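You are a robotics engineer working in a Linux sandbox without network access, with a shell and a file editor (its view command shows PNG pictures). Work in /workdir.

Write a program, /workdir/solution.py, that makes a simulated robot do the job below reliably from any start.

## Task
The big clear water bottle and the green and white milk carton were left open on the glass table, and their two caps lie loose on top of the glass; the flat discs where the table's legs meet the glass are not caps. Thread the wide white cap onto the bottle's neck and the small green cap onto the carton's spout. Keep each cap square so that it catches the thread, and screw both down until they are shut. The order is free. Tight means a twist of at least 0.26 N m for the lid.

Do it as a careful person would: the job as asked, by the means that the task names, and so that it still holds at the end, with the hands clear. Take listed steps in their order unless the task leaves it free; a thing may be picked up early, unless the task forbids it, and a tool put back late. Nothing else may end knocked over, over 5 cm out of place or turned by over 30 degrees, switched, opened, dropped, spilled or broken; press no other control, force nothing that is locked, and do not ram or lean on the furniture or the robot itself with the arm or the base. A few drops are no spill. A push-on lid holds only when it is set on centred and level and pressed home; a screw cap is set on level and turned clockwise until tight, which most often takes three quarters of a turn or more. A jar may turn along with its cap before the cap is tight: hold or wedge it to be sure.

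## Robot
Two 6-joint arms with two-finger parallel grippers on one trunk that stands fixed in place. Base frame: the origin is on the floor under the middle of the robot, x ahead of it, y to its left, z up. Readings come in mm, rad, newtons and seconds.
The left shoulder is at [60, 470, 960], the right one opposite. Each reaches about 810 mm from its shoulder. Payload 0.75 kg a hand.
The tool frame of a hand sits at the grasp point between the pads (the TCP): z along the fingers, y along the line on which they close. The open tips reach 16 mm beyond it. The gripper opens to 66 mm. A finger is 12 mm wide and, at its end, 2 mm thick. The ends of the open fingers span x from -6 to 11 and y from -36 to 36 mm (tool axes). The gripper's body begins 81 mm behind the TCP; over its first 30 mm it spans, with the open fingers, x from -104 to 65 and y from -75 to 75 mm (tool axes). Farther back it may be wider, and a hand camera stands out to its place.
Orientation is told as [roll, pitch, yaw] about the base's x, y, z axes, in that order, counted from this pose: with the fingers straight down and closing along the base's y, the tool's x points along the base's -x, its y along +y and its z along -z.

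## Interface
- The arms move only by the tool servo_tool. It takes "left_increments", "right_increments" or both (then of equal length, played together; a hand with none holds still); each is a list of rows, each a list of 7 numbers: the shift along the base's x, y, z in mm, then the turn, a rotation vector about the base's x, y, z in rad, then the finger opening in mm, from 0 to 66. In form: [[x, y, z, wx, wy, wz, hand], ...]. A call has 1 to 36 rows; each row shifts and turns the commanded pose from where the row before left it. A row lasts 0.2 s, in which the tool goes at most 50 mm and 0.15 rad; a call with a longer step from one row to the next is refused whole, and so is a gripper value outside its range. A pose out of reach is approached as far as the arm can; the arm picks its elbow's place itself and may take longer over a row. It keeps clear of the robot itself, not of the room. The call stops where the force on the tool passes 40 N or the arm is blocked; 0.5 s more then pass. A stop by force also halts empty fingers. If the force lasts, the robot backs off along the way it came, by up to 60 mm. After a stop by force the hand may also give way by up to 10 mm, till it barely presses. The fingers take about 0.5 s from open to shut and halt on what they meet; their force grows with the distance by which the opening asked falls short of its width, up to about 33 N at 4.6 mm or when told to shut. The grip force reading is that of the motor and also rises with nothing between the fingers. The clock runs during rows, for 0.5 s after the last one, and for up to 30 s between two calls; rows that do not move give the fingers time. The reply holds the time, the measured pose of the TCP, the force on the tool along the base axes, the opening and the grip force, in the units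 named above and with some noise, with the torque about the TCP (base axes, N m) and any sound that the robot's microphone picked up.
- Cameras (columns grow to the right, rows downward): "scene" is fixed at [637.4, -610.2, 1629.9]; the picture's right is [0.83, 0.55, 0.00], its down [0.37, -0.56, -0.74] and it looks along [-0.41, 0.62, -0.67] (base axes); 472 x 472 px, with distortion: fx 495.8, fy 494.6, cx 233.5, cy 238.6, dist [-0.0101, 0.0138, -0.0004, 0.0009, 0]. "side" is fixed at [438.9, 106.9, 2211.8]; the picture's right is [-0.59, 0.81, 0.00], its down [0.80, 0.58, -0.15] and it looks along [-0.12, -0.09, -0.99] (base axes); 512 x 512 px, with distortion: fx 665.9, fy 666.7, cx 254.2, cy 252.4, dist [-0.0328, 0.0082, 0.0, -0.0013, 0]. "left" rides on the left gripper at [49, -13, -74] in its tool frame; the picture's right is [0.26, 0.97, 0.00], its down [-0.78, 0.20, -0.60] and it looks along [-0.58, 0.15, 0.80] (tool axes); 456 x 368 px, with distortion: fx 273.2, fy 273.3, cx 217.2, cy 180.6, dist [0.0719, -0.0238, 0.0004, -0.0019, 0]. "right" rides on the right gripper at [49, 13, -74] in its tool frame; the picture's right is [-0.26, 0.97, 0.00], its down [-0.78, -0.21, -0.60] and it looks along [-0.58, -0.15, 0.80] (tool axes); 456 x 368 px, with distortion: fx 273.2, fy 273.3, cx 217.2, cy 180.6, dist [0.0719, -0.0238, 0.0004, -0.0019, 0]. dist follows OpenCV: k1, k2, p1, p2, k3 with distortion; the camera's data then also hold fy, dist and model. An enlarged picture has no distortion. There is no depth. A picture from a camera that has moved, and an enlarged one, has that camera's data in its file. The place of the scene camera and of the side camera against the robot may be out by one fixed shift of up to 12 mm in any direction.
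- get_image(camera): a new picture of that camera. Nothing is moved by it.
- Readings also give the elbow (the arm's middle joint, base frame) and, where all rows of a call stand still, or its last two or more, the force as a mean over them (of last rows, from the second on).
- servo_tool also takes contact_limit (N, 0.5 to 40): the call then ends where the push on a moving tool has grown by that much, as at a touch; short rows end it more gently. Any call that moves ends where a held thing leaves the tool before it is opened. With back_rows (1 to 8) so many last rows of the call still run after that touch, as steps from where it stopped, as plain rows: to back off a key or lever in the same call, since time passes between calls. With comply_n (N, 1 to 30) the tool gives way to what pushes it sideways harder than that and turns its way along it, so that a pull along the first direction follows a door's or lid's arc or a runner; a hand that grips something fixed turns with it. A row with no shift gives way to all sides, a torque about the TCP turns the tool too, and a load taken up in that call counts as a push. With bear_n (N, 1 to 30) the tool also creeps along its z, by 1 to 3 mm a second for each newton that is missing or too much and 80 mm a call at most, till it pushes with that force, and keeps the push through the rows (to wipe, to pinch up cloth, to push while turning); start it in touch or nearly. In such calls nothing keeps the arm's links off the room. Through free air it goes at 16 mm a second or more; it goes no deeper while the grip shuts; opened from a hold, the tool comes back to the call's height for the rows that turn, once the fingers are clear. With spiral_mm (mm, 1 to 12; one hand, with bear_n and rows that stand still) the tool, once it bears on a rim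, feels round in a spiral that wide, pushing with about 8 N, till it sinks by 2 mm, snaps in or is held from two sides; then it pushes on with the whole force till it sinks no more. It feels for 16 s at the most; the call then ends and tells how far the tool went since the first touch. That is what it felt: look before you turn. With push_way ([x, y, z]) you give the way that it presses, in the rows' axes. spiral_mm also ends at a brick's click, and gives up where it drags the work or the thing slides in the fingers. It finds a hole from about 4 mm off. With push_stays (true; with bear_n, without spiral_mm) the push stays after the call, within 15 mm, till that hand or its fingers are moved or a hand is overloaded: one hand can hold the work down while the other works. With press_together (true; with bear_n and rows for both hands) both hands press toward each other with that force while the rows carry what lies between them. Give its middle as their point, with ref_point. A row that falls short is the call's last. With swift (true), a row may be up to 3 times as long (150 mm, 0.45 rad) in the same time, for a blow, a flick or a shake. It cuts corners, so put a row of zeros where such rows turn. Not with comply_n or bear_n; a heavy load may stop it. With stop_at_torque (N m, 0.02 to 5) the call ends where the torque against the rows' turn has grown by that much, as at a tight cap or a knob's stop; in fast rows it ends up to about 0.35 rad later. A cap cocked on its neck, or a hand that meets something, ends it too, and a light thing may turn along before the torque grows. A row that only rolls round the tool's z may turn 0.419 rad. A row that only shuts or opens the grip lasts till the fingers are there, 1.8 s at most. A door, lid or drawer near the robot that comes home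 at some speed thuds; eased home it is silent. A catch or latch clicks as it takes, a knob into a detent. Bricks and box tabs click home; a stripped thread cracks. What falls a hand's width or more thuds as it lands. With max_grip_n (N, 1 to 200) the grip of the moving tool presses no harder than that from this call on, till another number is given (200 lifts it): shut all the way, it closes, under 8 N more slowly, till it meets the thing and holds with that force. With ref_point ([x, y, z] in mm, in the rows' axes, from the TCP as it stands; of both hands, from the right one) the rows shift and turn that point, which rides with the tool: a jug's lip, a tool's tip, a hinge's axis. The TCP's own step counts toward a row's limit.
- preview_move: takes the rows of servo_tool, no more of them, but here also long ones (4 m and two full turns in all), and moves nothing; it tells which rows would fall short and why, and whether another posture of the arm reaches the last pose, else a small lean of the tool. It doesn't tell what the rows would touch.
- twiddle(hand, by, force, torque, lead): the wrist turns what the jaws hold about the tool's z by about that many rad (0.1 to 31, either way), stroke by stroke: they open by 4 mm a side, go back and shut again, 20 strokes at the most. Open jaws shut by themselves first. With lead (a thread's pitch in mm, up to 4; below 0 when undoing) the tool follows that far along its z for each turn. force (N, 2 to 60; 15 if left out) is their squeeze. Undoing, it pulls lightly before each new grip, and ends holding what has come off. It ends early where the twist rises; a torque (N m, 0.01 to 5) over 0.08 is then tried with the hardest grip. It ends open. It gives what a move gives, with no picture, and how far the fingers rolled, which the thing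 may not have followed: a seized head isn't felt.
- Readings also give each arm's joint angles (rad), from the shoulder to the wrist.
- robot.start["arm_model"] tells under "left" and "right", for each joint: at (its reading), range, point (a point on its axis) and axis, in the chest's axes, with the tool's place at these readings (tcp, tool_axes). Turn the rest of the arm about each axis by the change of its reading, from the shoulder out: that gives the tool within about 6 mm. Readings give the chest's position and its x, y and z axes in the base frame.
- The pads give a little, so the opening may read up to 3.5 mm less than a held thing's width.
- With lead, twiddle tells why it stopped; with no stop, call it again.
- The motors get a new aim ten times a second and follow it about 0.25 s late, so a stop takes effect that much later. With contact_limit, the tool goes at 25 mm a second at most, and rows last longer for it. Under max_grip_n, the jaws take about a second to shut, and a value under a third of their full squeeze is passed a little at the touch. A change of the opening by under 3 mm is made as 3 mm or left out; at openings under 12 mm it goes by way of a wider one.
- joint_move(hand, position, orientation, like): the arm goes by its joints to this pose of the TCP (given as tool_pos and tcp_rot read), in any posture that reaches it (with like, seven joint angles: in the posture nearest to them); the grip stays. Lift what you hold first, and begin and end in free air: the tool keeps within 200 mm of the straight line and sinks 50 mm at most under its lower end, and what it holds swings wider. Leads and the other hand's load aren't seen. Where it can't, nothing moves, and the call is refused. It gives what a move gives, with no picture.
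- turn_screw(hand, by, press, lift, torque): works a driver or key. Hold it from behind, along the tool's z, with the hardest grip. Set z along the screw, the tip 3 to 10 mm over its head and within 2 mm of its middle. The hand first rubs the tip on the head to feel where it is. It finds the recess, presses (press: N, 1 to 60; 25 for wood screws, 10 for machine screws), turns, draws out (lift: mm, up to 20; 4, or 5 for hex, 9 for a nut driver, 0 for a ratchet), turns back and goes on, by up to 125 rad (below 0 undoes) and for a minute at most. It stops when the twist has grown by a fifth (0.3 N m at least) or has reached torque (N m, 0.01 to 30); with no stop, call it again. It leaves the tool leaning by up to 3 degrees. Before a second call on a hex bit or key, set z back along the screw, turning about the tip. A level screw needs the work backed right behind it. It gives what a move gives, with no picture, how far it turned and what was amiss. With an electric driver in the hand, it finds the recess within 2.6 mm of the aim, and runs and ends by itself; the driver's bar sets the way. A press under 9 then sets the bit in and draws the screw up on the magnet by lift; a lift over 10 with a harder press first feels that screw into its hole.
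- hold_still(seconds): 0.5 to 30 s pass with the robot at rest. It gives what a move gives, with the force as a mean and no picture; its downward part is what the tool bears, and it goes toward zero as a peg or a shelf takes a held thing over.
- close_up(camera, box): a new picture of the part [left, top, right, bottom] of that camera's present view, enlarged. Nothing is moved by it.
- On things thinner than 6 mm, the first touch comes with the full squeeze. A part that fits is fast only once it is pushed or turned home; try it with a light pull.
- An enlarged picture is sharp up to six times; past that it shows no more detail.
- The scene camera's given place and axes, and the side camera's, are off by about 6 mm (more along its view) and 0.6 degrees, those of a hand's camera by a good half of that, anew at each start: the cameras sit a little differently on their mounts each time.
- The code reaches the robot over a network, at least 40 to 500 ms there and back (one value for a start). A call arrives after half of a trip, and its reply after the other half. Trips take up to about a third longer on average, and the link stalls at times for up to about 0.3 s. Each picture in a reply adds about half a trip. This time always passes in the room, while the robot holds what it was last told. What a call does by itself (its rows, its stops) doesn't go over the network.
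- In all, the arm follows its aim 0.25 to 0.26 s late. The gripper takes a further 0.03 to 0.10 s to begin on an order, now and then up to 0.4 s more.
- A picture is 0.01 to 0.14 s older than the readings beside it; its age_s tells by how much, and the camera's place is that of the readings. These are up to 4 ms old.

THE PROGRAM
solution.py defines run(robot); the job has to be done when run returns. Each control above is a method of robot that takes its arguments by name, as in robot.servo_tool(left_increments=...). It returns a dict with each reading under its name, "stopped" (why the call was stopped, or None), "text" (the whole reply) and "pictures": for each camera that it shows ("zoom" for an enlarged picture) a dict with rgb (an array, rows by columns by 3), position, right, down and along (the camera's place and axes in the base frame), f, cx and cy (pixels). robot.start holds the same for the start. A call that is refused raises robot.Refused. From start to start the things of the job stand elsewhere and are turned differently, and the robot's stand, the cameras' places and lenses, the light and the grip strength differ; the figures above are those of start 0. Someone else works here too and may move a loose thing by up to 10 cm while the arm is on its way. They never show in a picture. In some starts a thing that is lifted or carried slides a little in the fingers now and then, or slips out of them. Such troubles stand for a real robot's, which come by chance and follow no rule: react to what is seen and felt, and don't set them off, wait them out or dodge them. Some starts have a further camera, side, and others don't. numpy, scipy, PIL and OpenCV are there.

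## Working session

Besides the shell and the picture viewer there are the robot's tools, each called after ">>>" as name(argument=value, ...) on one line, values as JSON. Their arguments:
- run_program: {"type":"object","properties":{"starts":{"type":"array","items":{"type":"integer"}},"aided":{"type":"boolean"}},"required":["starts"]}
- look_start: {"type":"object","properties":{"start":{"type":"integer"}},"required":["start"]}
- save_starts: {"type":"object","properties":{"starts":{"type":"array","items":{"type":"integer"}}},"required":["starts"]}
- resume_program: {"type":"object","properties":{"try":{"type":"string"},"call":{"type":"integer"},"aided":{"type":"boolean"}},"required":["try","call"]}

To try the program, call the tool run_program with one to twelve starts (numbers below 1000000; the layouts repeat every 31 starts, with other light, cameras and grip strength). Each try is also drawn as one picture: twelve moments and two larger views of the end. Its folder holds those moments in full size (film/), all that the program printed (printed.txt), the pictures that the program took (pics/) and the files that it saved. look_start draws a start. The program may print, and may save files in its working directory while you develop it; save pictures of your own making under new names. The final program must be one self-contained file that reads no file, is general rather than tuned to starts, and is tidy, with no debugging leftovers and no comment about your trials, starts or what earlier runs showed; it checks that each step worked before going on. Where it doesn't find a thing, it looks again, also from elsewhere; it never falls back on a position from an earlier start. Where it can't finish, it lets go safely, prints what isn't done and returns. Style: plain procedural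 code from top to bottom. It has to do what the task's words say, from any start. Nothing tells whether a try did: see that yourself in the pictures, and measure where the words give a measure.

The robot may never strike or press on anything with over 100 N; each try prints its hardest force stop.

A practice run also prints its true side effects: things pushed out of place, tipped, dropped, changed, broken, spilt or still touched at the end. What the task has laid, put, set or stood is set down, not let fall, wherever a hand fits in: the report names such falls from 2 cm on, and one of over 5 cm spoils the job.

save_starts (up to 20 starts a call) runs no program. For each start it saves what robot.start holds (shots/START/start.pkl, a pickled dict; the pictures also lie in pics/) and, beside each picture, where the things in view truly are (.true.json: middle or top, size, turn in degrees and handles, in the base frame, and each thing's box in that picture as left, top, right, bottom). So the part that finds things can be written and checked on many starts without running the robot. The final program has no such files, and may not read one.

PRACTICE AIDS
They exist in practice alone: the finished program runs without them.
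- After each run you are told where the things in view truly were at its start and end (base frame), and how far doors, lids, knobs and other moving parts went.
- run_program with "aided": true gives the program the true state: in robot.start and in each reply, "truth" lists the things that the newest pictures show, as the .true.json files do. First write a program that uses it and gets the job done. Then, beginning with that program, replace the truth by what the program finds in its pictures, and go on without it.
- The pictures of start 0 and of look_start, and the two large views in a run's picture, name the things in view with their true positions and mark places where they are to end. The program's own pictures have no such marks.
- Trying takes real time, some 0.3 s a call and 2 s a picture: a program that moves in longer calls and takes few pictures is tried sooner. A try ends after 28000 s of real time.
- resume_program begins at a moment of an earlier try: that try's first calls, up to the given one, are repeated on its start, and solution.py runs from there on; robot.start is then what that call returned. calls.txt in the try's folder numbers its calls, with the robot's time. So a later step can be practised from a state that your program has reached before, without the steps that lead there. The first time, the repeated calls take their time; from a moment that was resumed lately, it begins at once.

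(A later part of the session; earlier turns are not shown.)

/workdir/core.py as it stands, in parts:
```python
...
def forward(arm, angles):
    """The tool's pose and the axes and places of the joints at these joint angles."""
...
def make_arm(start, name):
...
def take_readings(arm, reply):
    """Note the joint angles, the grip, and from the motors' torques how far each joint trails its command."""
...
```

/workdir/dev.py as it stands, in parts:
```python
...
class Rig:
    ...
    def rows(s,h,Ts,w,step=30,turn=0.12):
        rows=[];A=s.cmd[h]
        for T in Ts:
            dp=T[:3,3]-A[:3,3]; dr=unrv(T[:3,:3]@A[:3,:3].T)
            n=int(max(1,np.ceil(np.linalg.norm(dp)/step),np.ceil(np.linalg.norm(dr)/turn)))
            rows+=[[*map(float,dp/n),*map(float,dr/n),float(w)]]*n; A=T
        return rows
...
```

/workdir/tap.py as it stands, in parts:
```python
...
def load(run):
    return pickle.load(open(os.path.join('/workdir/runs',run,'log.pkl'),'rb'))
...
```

View /workdir/runs/036_start3/fits.png

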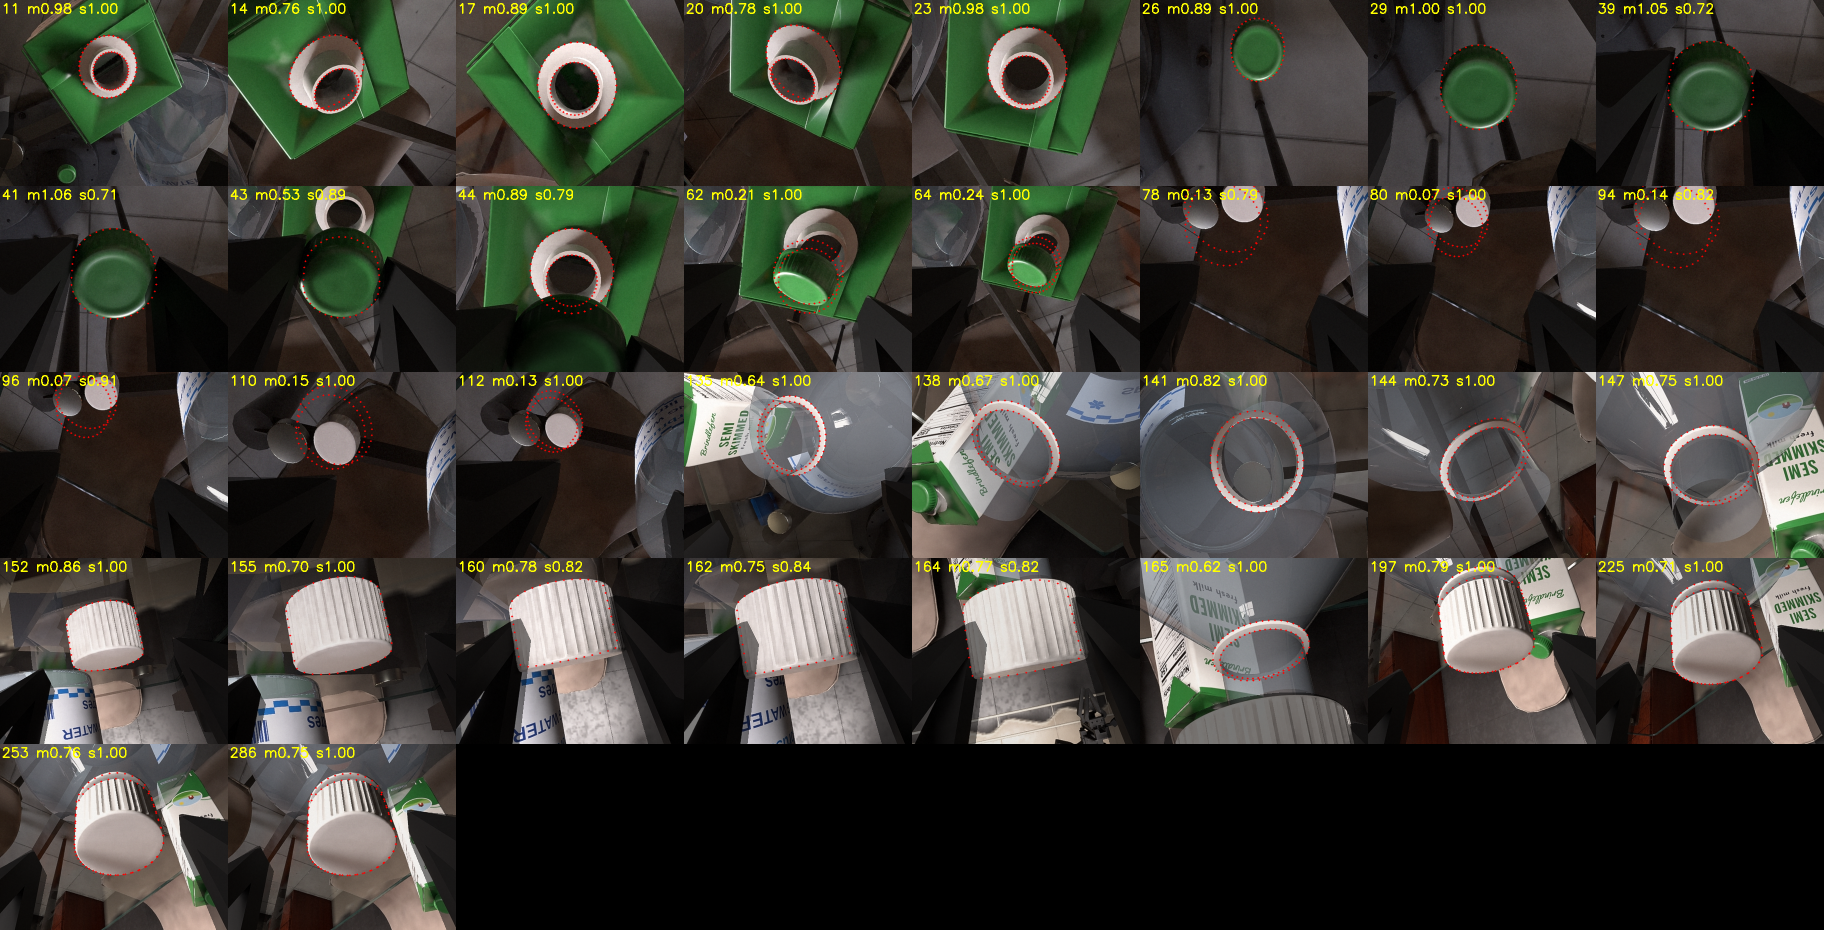

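```bash
cd /workdir && cat > stops.py <<'E'
from tap import *
import sys
from core import *
for run in sys.argv[1:]:
  log=load(run); arms={h:make_arm(log[0][2],h) for h in('left','right')}
  for n,(m,k,r) in enumerate(log):
    if m!='servo_tool': continue
    h='left' if 'left_increments' in k else 'right'; rows=np.array(k[h+'_increments']); q0=arms[h]['angles']; take_readings(arms[h],r)
    if r['stopped']: print(run,n,h[0],len(rows),'q0',q0[1:3],'dq',((arms[h]['angles']-q0)*1000).round()[:5],'row0',rows[0,:3].round(1),rows[1,:3].round(1),r['stopped'][11:17],np.array(r[h+'_force']))
E
python stops.py 036_start1 036_start2 036_start3 | head -24; python - <<'E'
from tap import *
from core import *
# phantom force of friction alone, against the elbow's angle
arm=make_arm(load('036_start3')[0][2],'right')
for e in (0.55,0.65,0.75,0.85,0.95,1.1,1.3):
    q=np.array([0.8,1.2-e/2,e,0,1.5,0]); T,ax,pl=forward(arm,q); J=np.cross(ax[:3],pl[4]-pl[:3])/1000
    print(e,[round(float(np.linalg.norm(np.linalg.solve(J,np.array([0.7,3.45*s,2.2*t])+np.cross(ax[:3],T[:3,3]-pl[:3])[:,2]*w/1000))),0) for w in (0,5) for s,t in((1,-1),(-1,1))])
E
```

```text
036_start1 238 r 10 q0 [0.69 0.71] dq [ -1. -28. 111.  -2. -34.] row0 [ -6.9 -12.1   7.8] [-6.1 -6.6 -1.2] row 4  [-14.7 -19.  -13.5]
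036_start1 239 r 10 q0 [0.66 0.82] dq [  0. -25.  43.   5. -26.] row0 [-3.  -0.5 44.7] [-4.2 -9.5 -5.6] row 4  [-14.8 -19.5 -10.3]
036_start1 240 r 10 q0 [0.64 0.87] dq [ -1. -12.  19.   1.  -2.] row0 [-2.3 -3.  25.7] [-2.3 -3.  25.7] row 5  [-14.2 -17.  -11.8]
036_start1 268 r 8 q0 [0.77 0.54] dq [  5. -25. 118.  -2. -48.] row0 [-10.1  -8.4   8.4] [-6.9 -5.5 -1.3] row 3  [-18.5 -20.2 -14.3]
036_start1 269 r 8 q0 [0.75 0.66] dq [  2. -21.  36.  -1. -14.] row0 [-3.6 -5.3 47. ] [-9.2 -4.3 -5.4] row 4  [-17.6 -19.7 -12.4]
036_start1 270 r 7 q0 [0.73 0.7 ] dq [  1. -17.  29.   3. -10.] row0 [-8.7 -8.1 44.8] [-8.3 -4.2 -1.3] row 3  [-15.7 -19.7 -12.7]
036_start1 322 r 4 q0 [0.84 0.51] dq [ 1. -4.  9. -2. -8.] row0 [-0.4  0.6 -8.1] [-0.4  0.6 -8.1] row 4  [-6.8 -6.6 -0.8]
036_start2 244 l 11 q0 [0.68 0.69] dq [-24.  -9.  98.   7. -43.] row0 [-13.1   2.8   6.4] [-9.  -0.2 -1.5] row 4  [-19.1  19.8 -15.5]
036_start2 245 l 11 q0 [0.67 0.79] dq [-13. -11.  18.  10.   5.] row0 [-5.5  2.7 23.8] [-5.5  2.7 23.8] row 4  [-17.4  20.4 -13.7]
036_start2 246 l 11 q0 [0.66 0.81] dq [ 6. -6. 12. -8. -6.] row0 [-0.8  3.6 25.8] [-0.8  3.6 25.8] row 5  [-18.3  19.2 -13.7]
036_start2 273 l 9 q0 [0.61 0.82] dq [-44. -16.  89.  12. -25.] row0 [-12.6   2.6   3.7] [-8.9 -0.4 -1. ] row 4  [-16.3  18.7 -12.8]
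036_start2 274 l 8 q0 [0.6  0.91] dq [ -0. -19.  34.  -1. -20.] row0 [ 1.   7.9 45.9] [-11.4  -0.3  -5.7] row 4  [-16.5  17.9 -11.7]
036_start2 275 l 7 q0 [0.58 0.94] dq [-13. -11.  17.   5.  -4.] row0 [-8.3  3.7 47.1] [-9.5  0.4 -5.4] row 4  [-15.8  17.5 -11.2]
036_start2 298 l 6 q0 [0.68 0.7 ] dq [-20. -21.  90.   4. -30.] row0 [-11.4   5.1   6.1] [-7.6  2.4 -0.4] row 4  [-16.7  20.  -13.6]
036_start2 299 l 5 q0 [0.66 0.79] dq [ -2. -12.  20.  -4.  -5.] row0 [-7.   7.6 37.6] [-9.1  1.4 -0.4] row 3  [-16.2  20.  -14. ]
036_start2 300 l 5 q0 [0.65 0.81] dq [ -2. -16.  25.  -5.  -9.] row0 [-1.9  5.3 41.2] [-10.6   2.2  -4.7] row 4  [-16.4  19.9 -12.2]
036_start3 206 r 19 q0 [0.66 0.86] dq [-34. -34.  98.  17. -39.] row0 [ -0.9 -14.2  10.2] [ 1.8 -9.4 -0.3] row 4  [-14.7 -20.8 -11.3]
036_start3 207 r 18 q0 [0.63 0.95] dq [-24. -43.  68.  29. -23.] row0 [-5.6 -3.8 43.6] [  3.4 -12.1  -5.2] row 5  [-14.5 -20.7 -10.7]
036_start3 208 r 16 q0 [0.59 1.02] dq [-17. -23.  33.   4.  -3.] row0 [  1.7 -11.3  44.9] [ 0.6 -9.9 -5.2] row 4  [-13.8 -19.5 -11.2]
036_start3 234 r 11 q0 [0.66 0.78] dq [  2. -22. 101.  -2. -30.] row0 [-10.8  -8.1   3.7] [-6.3 -6.1 -1.2] row 4  [-18.7 -20.2 -12.9]
036_start3 235 r 12 q0 [0.64 0.88] dq [ -1. -15.  28.   4. -17.] row0 [-1.2 -1.3 25.2] [-1.2 -1.3 25.2] row 5  [-18.3 -20.3 -11.7]
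036_start3 236 r 11 q0 [0.62 0.91] dq [  2. -14.  23.  -3.  -9.] row0 [-4.1 -2.7 26.3] [-4.1 -2.7 26.3] row 4  [-17.5 -18.5 -11.2]
036_start3 262 r 7 q0 [0.72 0.73] dq [ -3.  14. -63.  -1.  65.] row0 [ 2.4  2.6 -0.3] [-0.1 -0.1  4. ] row 7  [3.  3.3 0. ]
036_start3 263 r 4 q0 [0.73 0.67] dq [  4.  14. -27.  -1.  15.] row0 [-2.8  1.3 27.8] [  2.7   3.1 -18.8] row 4  [ 4.7  5.4 -0.2]
0.55 [48.0, 48.0, 50.0, 46.0]
0.65 [41.0, 41.0, 43.0, 40.0]
0.75 [36.0, 36.0, 37.0, 35.0]
0.85 [32.0, 32.0, 33.0, 31.0]
0.95 [29.0, 29.0, 30.0, 29.0]
1.1 [26.0, 26.0, 26.0, 26.0]
1.3 [22.0, 22.0, 23.0, 23.0]
```

```bash
cd /workdir && python - <<'E'
from tap import *
from core import *
A=[]
for run in ('033_start0','035_start0','036_start1','036_start2','036_start3'):
  log=load(run); arms={h:make_arm(log[0][2],h) for h in('left','right')}
  for n,(m,k,r) in enumerate(log):
    if m!='servo_tool': continue
    h='left' if 'left_increments' in k else 'right'; rows=np.array(k[h+'_increments']); a=arms[h]; q0=a['angles']; f0=a['force']; take_readings(a,r)
    A.append((run,n,np.linalg.norm(a['force']),np.linalg.norm(a['force']-f0),bool(r['stopped']),q0,a['angles']-q0,len(rows),f0,a['force'],float(a['width'])))
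ok=[x for x in A if not x[4]]
print('max abs',sorted([round(x[2]) for x in ok])[-10:],'max change',sorted([round(x[3]) for x in ok])[-10:])
print('inward moves from a straight elbow, not stopped')
for x in ok:
    if x[5][2]<0.95 and x[6][2]>0.1 and x[6][1]<-0.06: print(x[0],x[1],'e0 %.2f'%x[5][2],(x[6][:3]*1000).round(),x[7],x[8].round(),x[9].round(),x[10])
print([l for l in load('036_start3')[206][2]['text'].split('\n') if 'stop' in l])
for x in A:
    if x[4]: print(x[0],x[1],x[8].round(),end='; ')
E
```

```text
max abs [36, 36, 36, 36, 36, 38, 39, 39, 40, 40] max change [63, 63, 63, 64, 64, 64, 64, 64, 65, 65]
inward moves from a straight elbow, not stopped
033_start0 3 e0 0.64 [ 147. -167.  129.] 8 [  1.   1. -10.] [  8. -10.  18.] 65.9
033_start0 5 e0 0.77 [ 513. -182.  332.] 36 [  8. -10.  18.] [10. -6. 16.] 65.9
033_start0 11 e0 0.72 [-213. -453.  770.] 20 [-18.  14. -11.] [ 12. -12.   6.] 65.9
033_start0 17 e0 0.75 [ 199. -425.  745.] 24 [-20.  14. -12.] [15. -9.  6.] 65.9
033_start0 23 e0 0.63 [-444. -191.  525.] 14 [-22.  16. -14.] [ 11. -19.   5.] 45.1
033_start0 121 e0 0.63 [ 603. -900.  750.] 17 [-22.  17. -12.] [10. -1.  6.] 45.1
033_start0 124 e0 0.67 [-124. -178.  105.] 8 [ -4. -11. -13.] [ 7. 10. 19.] 65.9
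033_start0 126 e0 0.77 [-537. -162.  314.] 36 [ 7. 10. 19.] [10.  6. 15.] 65.9
033_start0 132 e0 0.54 [-158. -207.  439.] 13 [-15. -21. -15.] [17. 16.  7.] 65.9
033_start0 138 e0 0.74 [164. -88. 202.] 16 [-12. -15. -10.] [13. 21.  9.] 65.9
033_start0 144 e0 0.63 [-311. -229.  713.] 18 [-11. -10.  -7.] [14. 11.  1.] 65.9
033_start0 171 e0 0.70 [ 51. -92. 149.] 8 [11.  7. 25.] [ 7.  6. -3.] 43.5
033_start0 178 e0 0.70 [-141. -154.  242.] 10 [-0. -1.  3.] [ 7. 11. -1.] 65.6
033_start0 234 e0 0.74 [   7. -435.  727.] 9 [1. 2. 6.] [10. 15.  4.] 65.6
035_start0 3 e0 0.65 [ 151. -156.  104.] 8 [ 2.  0. -9.] [  7. -11.  18.] 65.9
035_start0 5 e0 0.75 [ 502. -184.  339.] 36 [  7. -11.  18.] [10. -6. 16.] 65.9
035_start0 11 e0 0.73 [-208. -452.  767.] 20 [-19.  16. -12.] [ 11. -11.   5.] 65.9
035_start0 17 e0 0.75 [ 201. -424.  743.] 24 [-21.  14. -12.] [11. -8.  1.] 65.9
035_start0 23 e0 0.64 [-445. -190.  508.] 28 [-22.  16. -14.] [ 11. -19.   5.] 45.1
035_start0 150 e0 0.77 [ 594. -874.  618.] 17 [-13.   9.  -5.] [11. -0.  8.] 45.1
035_start0 155 e0 0.76 [-512. -183.  345.] 36 [ 7. 12. 20.] [10.  6. 15.] 65.9
035_start0 161 e0 0.58 [-155. -170.  370.] 13 [-15. -20. -13.] [18. 16.  8.] 65.9
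035_start0 167 e0 0.73 [158. -88. 219.] 16 [-14. -18. -13.] [12. 20.  8.] 65.9
035_start0 173 e0 0.63 [-342. -315.  816.] 17 [-13. -16. -10.] [14. 11. -0.] 65.9
035_start0 213 e0 0.76 [ 45. -95. 161.] 5 [18. 17. 14.] [17. 15. 11.] 44.6
035_start0 221 e0 0.74 [-179. -115.  128.] 11 [ 1.  0. -8.] [11. 15.  4.] 65.9
035_start0 235 e0 0.79 [  12. -380.  582.] 13 [-17. -21. -19.] [15. 18. -3.] 44.0
035_start0 293 e0 0.58 [   4. -506.  833.] 11 [-17. -20. -13.] [11. 14.  5.] 65.9
035_start0 321 e0 0.73 [-910. -678.  653.] 19 [ 3.  3. -6.] [11.  2.  9.] 65.6
035_start0 326 e0 0.75 [ 520. -195.  371.] 36 [  7. -12.  20.] [11. -4. 16.] 45.1
035_start0 331 e0 0.53 [ 813. -641.  863.] 30 [-15.  17. -20.] [11.  0. 10.] 45.1
035_start0 357 e0 0.81 [-896. -794.  580.] 20 [ 4.  5. -5.] [12.  2.  8.] 65.6
036_start1 1 e0 0.72 [-1040.  -639.   677.] 17 [-1. -0. -1.] [11.  2. 10.] 65.9
036_start1 4 e0 0.62 [ 125. -176.  147.] 8 [ 0.  0. -9.] [  6. -12.  20.] 65.9
036_start1 6 e0 0.77 [ 521. -183.  340.] 36 [  6. -12.  20.] [10. -6. 15.] 65.9
036_start1 12 e0 0.60 [-182. -389.  719.] 19 [-21.  18. -14.] [ 12. -14.   5.] 65.9
036_start1 18 e0 0.65 [ 177. -353.  662.] 23 [-18.  14. -11.] [ 16. -11.   5.] 65.9
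036_start1 24 e0 0.78 [-281. -119.  385.] 15 [-15.  13.  -9.] [ 12. -17.   4.] 45.0
036_start1 83 e0 0.66 [ 11. -74. 126.] 7 [ 3. -3. 12.] [ 21. -20.   8.] 26.1
036_start1 84 e0 0.78 [ 24. -64. 109.] 6 [ 21. -20.   8.] [ 17. -17.  10.] 26.2
036_start1 94 e0 0.56 [-113. -145.  226.] 15 [-26.  16. -11.] [ 20. -15.   6.] 45.1
036_start1 104 e0 0.76 [  25. -120.  200.] 5 [ 8. -8. -4.] [ 22. -17.   1.] 25.9
036_start1 154 e0 0.65 [   6. -193.  316.] 7 [-22.  18. -10.] [ 19. -16.   7.] 45.1
036_start1 170 e0 0.75 [ 691. -895.  637.] 18 [-3.  2. -9.] [12. -1. 10.] 45.0
036_start1 173 e0 0.65 [-125. -176.  112.] 8 [-2. -7. -6.] [ 6. 11. 19.] 65.9
036_start1 175 e0 0.76 [-508. -181.  341.] 36 [ 6. 11. 19.] [ 9.  6. 13.] 65.9
036_start1 181 e0 0.65 [-153. -254.  493.] 13 [-15. -18. -13.] [15. 14.  7.] 65.9
036_start1 187 e0 0.76 [ 175. -181.  380.] 16 [-13. -16. -11.] [ 6. 10.  1.] 65.9
036_start1 193 e0 0.65 [-295. -383.  883.] 17 [-15. -16. -12.] [13.  9.  2.] 65.9
036_start1 221 e0 0.75 [ 36. -72. 122.] 5 [16. 14. 14.] [17. 17. 11.] 44.5
036_start1 245 e0 0.80 [-855. -756.  594.] 19 [ 2.  3. -7.] [13.  1.  7.] 65.8
036_start1 250 e0 0.77 [ 519. -183.  337.] 36 [ 5. -8. 16.] [10. -6. 15.] 45.0
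036_start1 255 e0 0.56 [ 817. -630.  831.] 30 [-15.  18. -21.] [12. -1. 10.] 45.0
036_start1 275 e0 0.54 [-861. -903.  864.] 19 [-16. -19. -13.] [11.  1.  8.] 65.8
036_start1 280 e0 0.76 [ 515. -179.  334.] 36 [ 5. -9. 14.] [ 7. -4.  9.] 45.0
036_start1 285 e0 0.58 [ 822. -615.  799.] 30 [-15.  17. -20.] [12. -1. 10.] 45.0
036_start1 290 e0 0.06 [ -4. -85. 292.] 7 [-1. -1.  3.] [20. 24. 11.] 65.8
036_start1 313 e0 0.07 [  2. -97. 309.] 6 [1. 2. 1.] [ 8.  8. -2.] 65.6
036_start1 333 e0 0.04 [   4. -529.  980.] 9 [-5. -5. -2.] [ 2.  4. -4.] 65.9
036_start1 351 e0 0.65 [-849. -864.  751.] 19 [ 2.  2. -7.] [11.  1.  8.] 65.9
036_start2 3 e0 0.63 [ 130. -189.  136.] 8 [ -4.   8. -12.] [  7. -11.  20.] 66.1
036_start2 5 e0 0.77 [ 528. -180.  330.] 36 [  7. -11.  20.] [ 9. -5. 15.] 66.1
036_start2 67 e0 0.76 [  45. -348.  432.] 29 [-18.  18.  -8.] [ 15. -12.   5.] 44.9
036_start2 106 e0 0.80 [-169. -158.  306.] 18 [-13.  15. -10.] [ 12. -18.   7.] 44.9
036_start2 112 e0 0.78 [ 160. -167.  327.] 22 [-16.  16. -12.] [ 16. -12.   8.] 44.9
036_start2 193 e0 0.55 [ 122. -267.  285.] 12 [-17.  23. -13.] [ 14. -17.  10.] 44.4
036_start2 217 e0 0.75 [ 42. -74. 120.] 6 [ 14. -20.  16.] [ 14. -20.  10.] 44.4
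036_start2 253 e0 0.61 [ 144. -179.  159.] 8 [  0.   0. -11.] [  7. -12.  21.] 66.1
036_start2 255 e0 0.77 [ 511. -180.  324.] 36 [  7. -12.  21.] [10. -5. 15.] 66.1
036_start2 282 e0 0.61 [ 146. -184.  158.] 8 [  1.   2. -12.] [  8. -10.  21.] 66.1
036_start2 284 e0 0.76 [ 516. -179.  337.] 36 [  8. -10.  21.] [ 9. -5. 15.] 66.1
036_start2 307 e0 0.61 [ 133. -182.  148.] 8 [ 5. -5.  3.] [ 6. -9. 14.] 65.5
036_start2 309 e0 0.76 [ 511. -187.  362.] 36 [ 6. -9. 14.] [ 9. -5. 12.] 65.5
036_start2 317 e0 0.42 [  3. -73. 198.] 5 [-10.  14.  -8.] [ 18. -25.  11.] 65.5
036_start2 352 e0 0.43 [ -33. -401.  650.] 9 [-18.  24. -15.] [ 12. -19.   8.] 65.8
036_start2 368 e0 0.69 [ 837. -846.  692.] 19 [ -2.   4. -10.] [9. 0. 8.] 66.1
036_start3 1 e0 0.56 [-1047.  -736.   824.] 18 [-1. -1. -1.] [12.  2. 11.] 66.1
036_start3 4 e0 0.63 [ 141. -182.  145.] 8 [ 4. -3. -1.] [ 8. -8. 14.] 66.1
036_start3 6 e0 0.77 [ 519. -168.  329.] 36 [ 8. -8. 14.] [10. -5. 16.] 66.1
036_start3 12 e0 0.76 [-181. -336.  626.] 19 [-19.  17. -12.] [ 12. -15.   5.] 66.1
036_start3 18 e0 0.79 [ 175. -328.  597.] 23 [-19.  14. -12.] [16. -9.  6.] 66.1
036_start3 24 e0 0.66 [-352. -178.  485.] 14 [-17.  15. -11.] [ 11. -19.   6.] 45.0
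036_start3 61 e0 0.32 [ -15. -175.  333.] 13 [-8.  6. -2.] [ 24. -20.   9.] 45.2
036_start3 68 e0 0.23 [-402. -640.  341.] 22 [-3.  3.  2.] [ 10. -17.  24.] 45.2
036_start3 70 e0 0.57 [ 148. -195.  188.] 8 [ 10. -17.  24.] [  7. -13.  21.] 45.2
036_start3 72 e0 0.76 [ 517. -180.  343.] 36 [  7. -13.  21.] [10. -6. 16.] 45.2
036_start3 86 e0 0.60 [ 134. -175.  166.] 8 [ 1. -5. -4.] [  9. -12.  21.] 45.2
036_start3 88 e0 0.76 [ 518. -185.  335.] 36 [  9. -12.  21.] [11. -6. 16.] 45.2
036_start3 102 e0 0.63 [ 128. -171.  131.] 8 [ 2. -7.  2.] [  9. -12.  21.] 45.2
036_start3 104 e0 0.76 [ 527. -182.  354.] 36 [  9. -12.  21.] [10. -6. 16.] 45.2
036_start3 116 e0 0.00 [  23. -730.  576.] 23 [-1.  4. -3.] [  8. -17.  23.] 45.2
036_start3 118 e0 0.58 [ 131. -197.  196.] 8 [  8. -17.  23.] [  7. -13.  20.] 45.2
036_start3 120 e0 0.77 [ 533. -173.  324.] 36 [  7. -13.  20.] [ 9. -7. 15.] 45.2
036_start3 125 e0 0.54 [ 825. -633.  856.] 30 [ -9.  13. -14.] [13.  0.  8.] 45.2
036_start3 128 e0 0.65 [-124. -169.  115.] 8 [ -7. -15. -20.] [ 4.  8. 10.] 66.1
036_start3 130 e0 0.76 [-519. -177.  343.] 36 [ 4.  8. 10.] [11.  7. 16.] 66.1
036_start3 136 e0 0.76 [-146.  -84.  170.] 12 [-6. -7. -1.] [17. 16.  7.] 66.1
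036_start3 142 e0 0.70 [158. -82. 204.] 16 [-12. -17. -11.] [13. 23.  8.] 66.1
036_start3 148 e0 0.57 [-335. -654. 1318.] 15 [-19. -23. -15.] [13.  9.  1.] 66.1
036_start3 188 e0 0.75 [  71. -166.  268.] 8 [14.  9. 25.] [20. 17.  7.] 43.6
036_start3 196 e0 0.68 [-275. -218.  256.] 16 [ 1. -1. -8.] [-6. -5.  1.] 65.5
036_start3 218 e0 0.74 [ 526. -193.  360.] 36 [  7. -13.  22.] [10. -7. 15.] 45.2
036_start3 223 e0 0.56 [ 827. -624.  827.] 30 [-6.  8. -8.] [ 9. -1.  5.] 45.2
036_start3 241 e0 0.88 [-858. -738.  505.] 19 [ 2.  2. -7.] [12.  1.  9.] 65.9
036_start3 246 e0 0.75 [ 526. -182.  343.] 36 [  7. -10.  20.] [11. -6. 17.] 45.2
036_start3 251 e0 0.57 [ 815. -625.  808.] 30 [-14.  18. -20.] [12. -1. 10.] 45.2
036_start3 274 e0 0.61 [-840. -863.  763.] 20 [-11. -13.  -6.] [12.  2. 10.] 65.9
036_start3 279 e0 0.75 [ 515. -184.  352.] 36 [  7. -12.  21.] [10. -4. 16.] 45.2
036_start3 284 e0 0.56 [ 823. -629.  815.] 30 [-14.  18. -20.] [12.  0.  9.] 45.2
036_start3 302 e0 0.74 [-858. -791.  647.] 18 [ -1.  -2. -10.] [12.  2. 10.] 65.9
['stops so far: 1, the hardest at 40 N', 'stopped in row 4 (right hand): the force on the tool passed its limit at 40 N (the readings are from after the stop); the commanded pose is now the measured one']
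036_start1 238 [-17. -21. -21.]; 036_start1 239 [-15. -19. -14.]; 036_start1 240 [-15. -20. -10.]; 036_start1 268 [-19. -23. -23.]; 036_start1 269 [-18. -20. -14.]; 036_start1 270 [-18. -20. -12.]; 036_start1 322 [-6. -8. 11.]; 036_start2 244 [-21.  23. -24.]; 036_start2 245 [-19.  20. -16.]; 036_start2 246 [-17.  20. -14.]; 036_start2 273 [-17.  20. -22.]; 036_start2 274 [-16.  19. -13.]; 036_start2 275 [-16.  18. -12.]; 036_start2 298 [-17.  22. -23.]; 036_start2 299 [-17.  20. -14.]; 036_start2 300 [-16.  20. -14.]; 036_start3 206 [-19. -23. -20.]; 036_start3 207 [-15. -21. -11.]; 036_start3 208 [-14. -21. -11.]; 036_start3 234 [-18. -20. -22.]; 036_start3 235 [-19. -20. -13.]; 036_start3 236 [-18. -20. -12.]; 036_start3 262 [17. 20.  8.]; 036_start3 263 [3. 3. 0.]; 036_start3 267 [ -7.  -9. -21.]; 036_start3 268 [-20. -23. -14.]; 036_start3 269 [-19. -23. -15.]; 036_start3 295 [-21. -24. -24.]; 036_start3 296 [-18. -20. -12.]; 036_start3 297 [-18. -21. -18.]; 
```

```bash
cd /workdir; ls; wc -l src/*.py; cat src/0_head.py src/1_geometry.py
```

```text
__pycache__
att.pkl
attfit.py
attfit2.py
ba.py
build.sh
cal0.py
calls.py
comp.py
comp2.py
comp3.py
core.py
core33.py
core35.py
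core36.py
cover.py
cover2.py
det.py
dev.py
dev_solution.py
ed.py
err20.pkl
err26.pkl
fm.py
ft.py
geo.py
geo2.py
grab.py
hooks.py
jerr.py
jtau.py
keep.pkl
kin.py
layouts.py
lines.py
old
pics
pics.py
plan0.py
plan1.py
plays.py
ps.py
rep.py
runs
sc.pkl
sc1.py
sc2.py
seq.py
sh.pkl
sh2.pkl
sheet.py
shots
solution.py
src
start0
stops.py
t.png
t_cap.py
t_cap2.py
tab.py
tap.py
v
walk.py
wk.py
wk2.py
wk3.py
zs.py
   85 src/0_head.py
  120 src/1_geometry.py
  202 src/2_vision.py
   76 src/3_calibration.py
  130 src/4_motion.py
  104 src/5_looking.py
   88 src/6_plan.py
  134 src/7_caps.py
  177 src/8_screw.py
   79 src/9_run.py
 1195 total
"""Screw the green cap onto the milk carton and the white cap onto the water bottle.

Lengths are in mm and angles in rad, in the base frame. A round thing's place is the middle of its top.
The hand cameras find the things, and also show how the arms truly lie against their readings.
"""
from contextlib import suppress

import cv2
import numpy as np
from scipy.spatial.transform import Rotation

DEG = np.pi / 180
UP = np.array([0.0, 0.0, 1.0])
FINGERS_DOWN = np.diag([-1.0, 1.0, -1.0])
TABLE = 750.0
TABLE_CORNER, CELL, CELLS = np.array([180.0, -400.0]), 2.0, (252, 420)

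# The arm: waist, shoulder, elbow, forearm, wrist and roll; at zero it points straight up.
JOINT_AXES = np.eye(3)[[2, 1, 1, 2, 1, 2]]
LOWEST = np.array([-2.0, -1.2, 0.55, -2.9, 0.35, -2.9])
HIGHEST = np.array([2.0, 1.35, 2.6, 2.9, 2.12, 2.9])
PLAY = np.array([2.8, 23.0, 7.0, 2.0, 2.0, 4.0]) / 1000
SAG = np.array([0.0, 24.0, 7.0, 0.0, 0.0, 0.0]) / 1000
FRICTION = np.array([0.7, 3.45, 2.2, 0.13, 0.42, 0.08])
REST_TORQUE = np.array([0.0, 0.8, 0.2, 0.0, 0.0, 0.0])
FINEST = np.array([0.3, 0.6, 0.6, 1.0, 1.0, 2.0]) / 1000
FINEST_PRESSING = np.array([0.3, 6.0, 3.0, 1.0, 1.0, 2.0]) / 1000
PRESSING_WAY = np.array([0.0, 0.9, 0.0, 0.0, 0.0, 0.0])
ERROR_SPREAD = np.r_[np.array([1.2, 0.4, 0.4, 2.5, 2.0, 2.5]) * DEG, [0.3 * DEG] * 3, [3.5] * 3]
WIDE_OPEN = 66.0
FINGERTIPS = 16.0

# Balls (x, y, z, radius in the tool frame) that cover the gripper's body and one shut finger.
HAND_BALLS = np.array([(0, y, -103, 26) for y in (-52, -18, 18, 52)] + [(48, y, -88, 24) for y in (-16, 16)]
                      + [(-88, 0, -115, 30), (-50, 0, -115, 28), (0, 0, -135, 42), (0, 0, -170, 38), (0, 0, -200, 38)])
FINGER_BALLS = np.array([(0, 1, 10, 6), (2, 6, -12, 11), (3, 12, -35, 17), (3, 16, -60, 22)])
FINGER_CORNERS = np.array([(x, y, 17) for x in (-7, 7) for y in (0, 3)] + [(x, y, -52) for x in (-18, 25) for y in (0, 35)])
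DECK_FRONT, DECK_TOP = 205.0, 833.0
ABOVE_CAPS = 1010.0
PARKED = np.array([240.0, 0.0, 200.0])

# Poses of the left hand (x, y, z, lean and roll in degrees) that overlook the table; the right one mirrors them.
LOOKOUTS = [(260, 90, 1300, 40, -140), (290, 150, 1340, 50, -150), (410, 330, 1310, 55, 150), (400, 100, 1230, 35, 140)]

# Views of a neck, in degrees: the hand's least lean, its azimuth from the arm's, and its roll.
STUDIES = [(0, 0, 130), (35, 25, 60), (0, 0, -130), (35, -25, -30), (0, 0, 0)]

# An outline is that of a stack of circles (radius, height), across which a colour measure falls (1) or rises (-1).
WHITE_CAP = {"outlines": [([(22.7, -28.1), (22.7, -1.1), (21.4, 0.0)], "white", 1)], "height": TABLE + 28.2}
GREEN_CAP = {"outlines": [([(13.55, -11.8), (12.85, -1.7), (11.7, 0.0)], "green", 1)], "height": TABLE + 11.3}
COLLAR = {"outlines": [([(22.75, -2.0), (22.75, -0.4)], "white", 1), ([(19.8, 0.0)], "white", -1)], "height": TABLE + 260.6}
SPOUT = {"outlines": [([(16.15, -10.1)], "white", 1), ([(16.15, -10.1)], "green", -1), ([(9.4, 0.0)], "white", -1)],
         "height": TABLE + 232.7}
CAPPED_SPOUT = {"outlines": GREEN_CAP["outlines"] + [([(16.15, -14.6)], "white", 1)], "height": TABLE + 237.0}
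CAPPED_BOTTLE = {"outlines": WHITE_CAP["outlines"] + [([(22.75, -34.0), (22.7, -1.1), (21.4, 0.0)], "white", 1)],
                 "height": TABLE + 292.5, "reversed": 0.6}

# body: cylinders (radius, top) that cover the vessel. rim: the mouth's height over the neck's mark.
# sink: how far the cap drops over the mouth before it is turned. pinch: where along the tool's z the cap is held.
# tip_gap: how far the fingertips stay above the cap's foot; rise: how much higher they take it on the neck.
# shut_twist: the twist (N m) at which the cap is at the end of its thread. weight: a first guess (N).
CARTON = {"name": "the green cap on the carton", "cap": GREEN_CAP, "neck": SPOUT, "capped": CAPPED_SPOUT,
          "cap_height": 11.8, "cap_width": 26.0, "body": [(49, 978), (16, 992)], "rim": 0.0, "sink": 5.5,
          "opening": 45.0, "pinch": 11.0, "tip_gap": 1.5, "rise": 2.5, "shut_twist": 0.33, "weight": 1.0}
BOTTLE = {"name": "the white cap on the bottle", "cap": WHITE_CAP, "neck": COLLAR, "capped": CAPPED_BOTTLE,
          "cap_height": 28.5, "cap_width": 45.0, "body": [(75, 955), (58, 975), (42, 995), (24, 1046)], "rim": 28.0, "sink": 23.0,
          "opening": WIDE_OPEN, "pinch": 3.0, "tip_gap": 4.0, "rise": 0.0, "shut_twist": 0.54, "weight": 5.0}

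# Offsets at which a cap is tried on the mouth.
FEELERS = [(0, 0)] + [(1.5 * np.cos(way), 1.5 * np.sin(way)) for way in np.array([0, 180, 60, 240, 120, 300]) * DEG]
THREAD, FREE_RUN, CAUGHT = 270 * DEG, 225 * DEG, 70 * DEG
LIGHT_PRESS, HARD_PRESS, HARDEST_PRESS = 6.0, 20.0, 26.0
TIGHT = 0.26
EASY_ELBOW = 0.78
TABLE_FRONT = 270.0
CARRY_LIFT = 20.0
ATTEMPTS = 4
IN_SIGHT = np.array([8.0, 0.0, 95.0])
BACK_OFF = 45.0
HEIGHT_SPREAD = 2.0
EDGE_STEP = 0.06


class Trouble(Exception):
    """A step did not work; the text tells which."""


# ---------------------------------------------------------------- geometry and kinematics

def rotation(vector):
    return cv2.Rodrigues(np.asarray(vector, float))[0]


def turn_between(start, end):
    """The rotation vector that turns one pose into the other."""
    return Rotation.from_matrix(end[:3, :3] @ start[:3, :3].T).as_rotvec()


def pose(position, matrix):
    result = np.eye(4)
    result[:3, :3], result[:3, 3] = matrix, position
    return result


def carried(frame, points):
    """Points given in a frame, in the axes that the frame itself is given in."""
    return np.asarray(points, float) @ frame[:3, :3].T + frame[:3, 3]


def shifted(frame, shift):
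    return pose(frame[:3, 3] + shift, frame[:3, :3])


def tool_pose(position, azimuth, lean, roll=0.0):
    """The tool with its fingers leaning from straight down toward the azimuth."""
    return pose(position, rotation(UP * azimuth) @ rotation([0, -lean, 0]) @ FINGERS_DOWN @ rotation(UP * roll))


def bearing(arm, place):
    """The azimuth from the arm's shoulder to a place."""
    return np.arctan2(place[1] - arm["shoulder"][1], place[0] - arm["shoulder"][0])


def forward(arm, angles):
    """The tool's pose and the axes and places of the joints at these joint angles."""
    place, turn, axes, places = arm["shoulder"], np.eye(3), [], []
    for axis, angle, length in zip(JOINT_AXES, angles, arm["links"]):
        axes.append(turn @ axis)
        places.append(place)
        turn = turn @ rotation(axis * angle)
        place = place + length * turn[:, 2]
    return pose(place, turn), np.array(axes), np.array(places)


def inverse(arm, tool):
    """The joint angles that give this pose; out of reach, the elbow comes out straight."""
    _, upper, fore, _, hand, _ = arm["links"]
    wrist = tool[:3, 3] - hand * tool[:3, 2] - arm["shoulder"]
    elbow = np.arccos(np.clip((wrist @ wrist - upper ** 2 - fore ** 2) / (2 * upper * fore), -1, 1))
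    waist = np.arctan2(wrist[1], wrist[0])
    shoulder = np.arctan2(np.hypot(*wrist[:2]), wrist[2]) - np.arctan2(fore * np.sin(elbow), upper + fore * np.cos(elbow))
    rest = (rotation(UP * waist) @ rotation([0, shoulder + elbow, 0])).T @ tool[:3, :3]
    return np.array([waist, shoulder, elbow, np.arctan2(rest[1, 2], rest[0, 2]),
                     np.arccos(np.clip(rest[2, 2], -1, 1)), np.arctan2(rest[2, 1], -rest[2, 0])])


def make_arm(start, name):
    model = start["arm_model"][name]
    points = np.array([model["point"][1], model["point"][3], model["point"][5], model["tcp"]])
    upper, fore, hand = np.linalg.norm(np.diff(points, axis=0), axis=1)
    arm = {
        "name": name,
        "side": 1 if name == "left" else -1,
        "shoulder": points[0] + start["chest position"],
        "links": [0, upper, fore, 0, hand, 0],
        "error": np.zeros(len(ERROR_SPREAD)),
        "opening": WIDE_OPEN,
        "press": 0.0,
        "load": 0.0,
        "held": None,
        "views": [],
        "marks": [],
    }
    take_readings(arm, start)
    arm["mount"] = np.linalg.inv(forward(arm, arm["angles"])[0]) @ camera_pose(start["pictures"][name])
    arm["lens"] = make_view(start["pictures"][name], arm)
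    return arm


def take_readings(arm, reply):
    """Note the joint angles, the grip, and from the motors' torques how far each joint trails its command."""
    name = arm["name"]
    turn = Rotation.from_euler("xyz", reply[name + "_tcp_rot"]).as_matrix()
    arm["angles"] = inverse(arm, pose(reply[name + "_tool_pos"], turn @ FINGERS_DOWN))
    arm["width"], arm["force"], arm["moment"] = (np.array(reply[name + key]) for key in ("_width", "_force", "_moment"))
    _, axes, places = forward(arm, arm["angles"])
    push = arm["press"] - arm["load"]
    friction = arm["force"] - UP * push
    torques = np.r_[np.cross(axes[:3], places[4] - places[:3]) @ friction / 1000, axes[3:] @ arm["moment"]]
    arm["lag"] = PLAY * (REST_TORQUE - torques) / FRICTION + pressing_lag(arm, arm["angles"], push)


def pressing_lag(arm, angles, press):
    """How far the joints' commands must lead for the tool to press straight down with this force."""
    tool, axes, places = forward(arm, angles)
    return PLAY / FRICTION * -np.cross(axes, tool[:3, 3] - places)[:, 2] * press / 1000


def camera_pose(picture):
    axes = np.array([picture["right"], picture["down"], picture["along"]]).T
    return pose(picture["position"], Rotation.from_matrix(axes).as_matrix())


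def true_tool(arm, angles=None):
    """Where the tool truly is at these joint readings, or at the present ones."""
    return forward(arm, (arm["angles"] if angles is None else angles) + arm["error"][:6])[0]


def true_camera(arm, angles):
    return true_tool(arm, angles) @ pose(arm["error"][9:], rotation(arm["error"][6:9])) @ arm["mount"]


def readings_at(arm, tool):
    """What the joints read when the tool truly has this pose."""
    return inverse(arm, tool) - arm["error"][:6]
```

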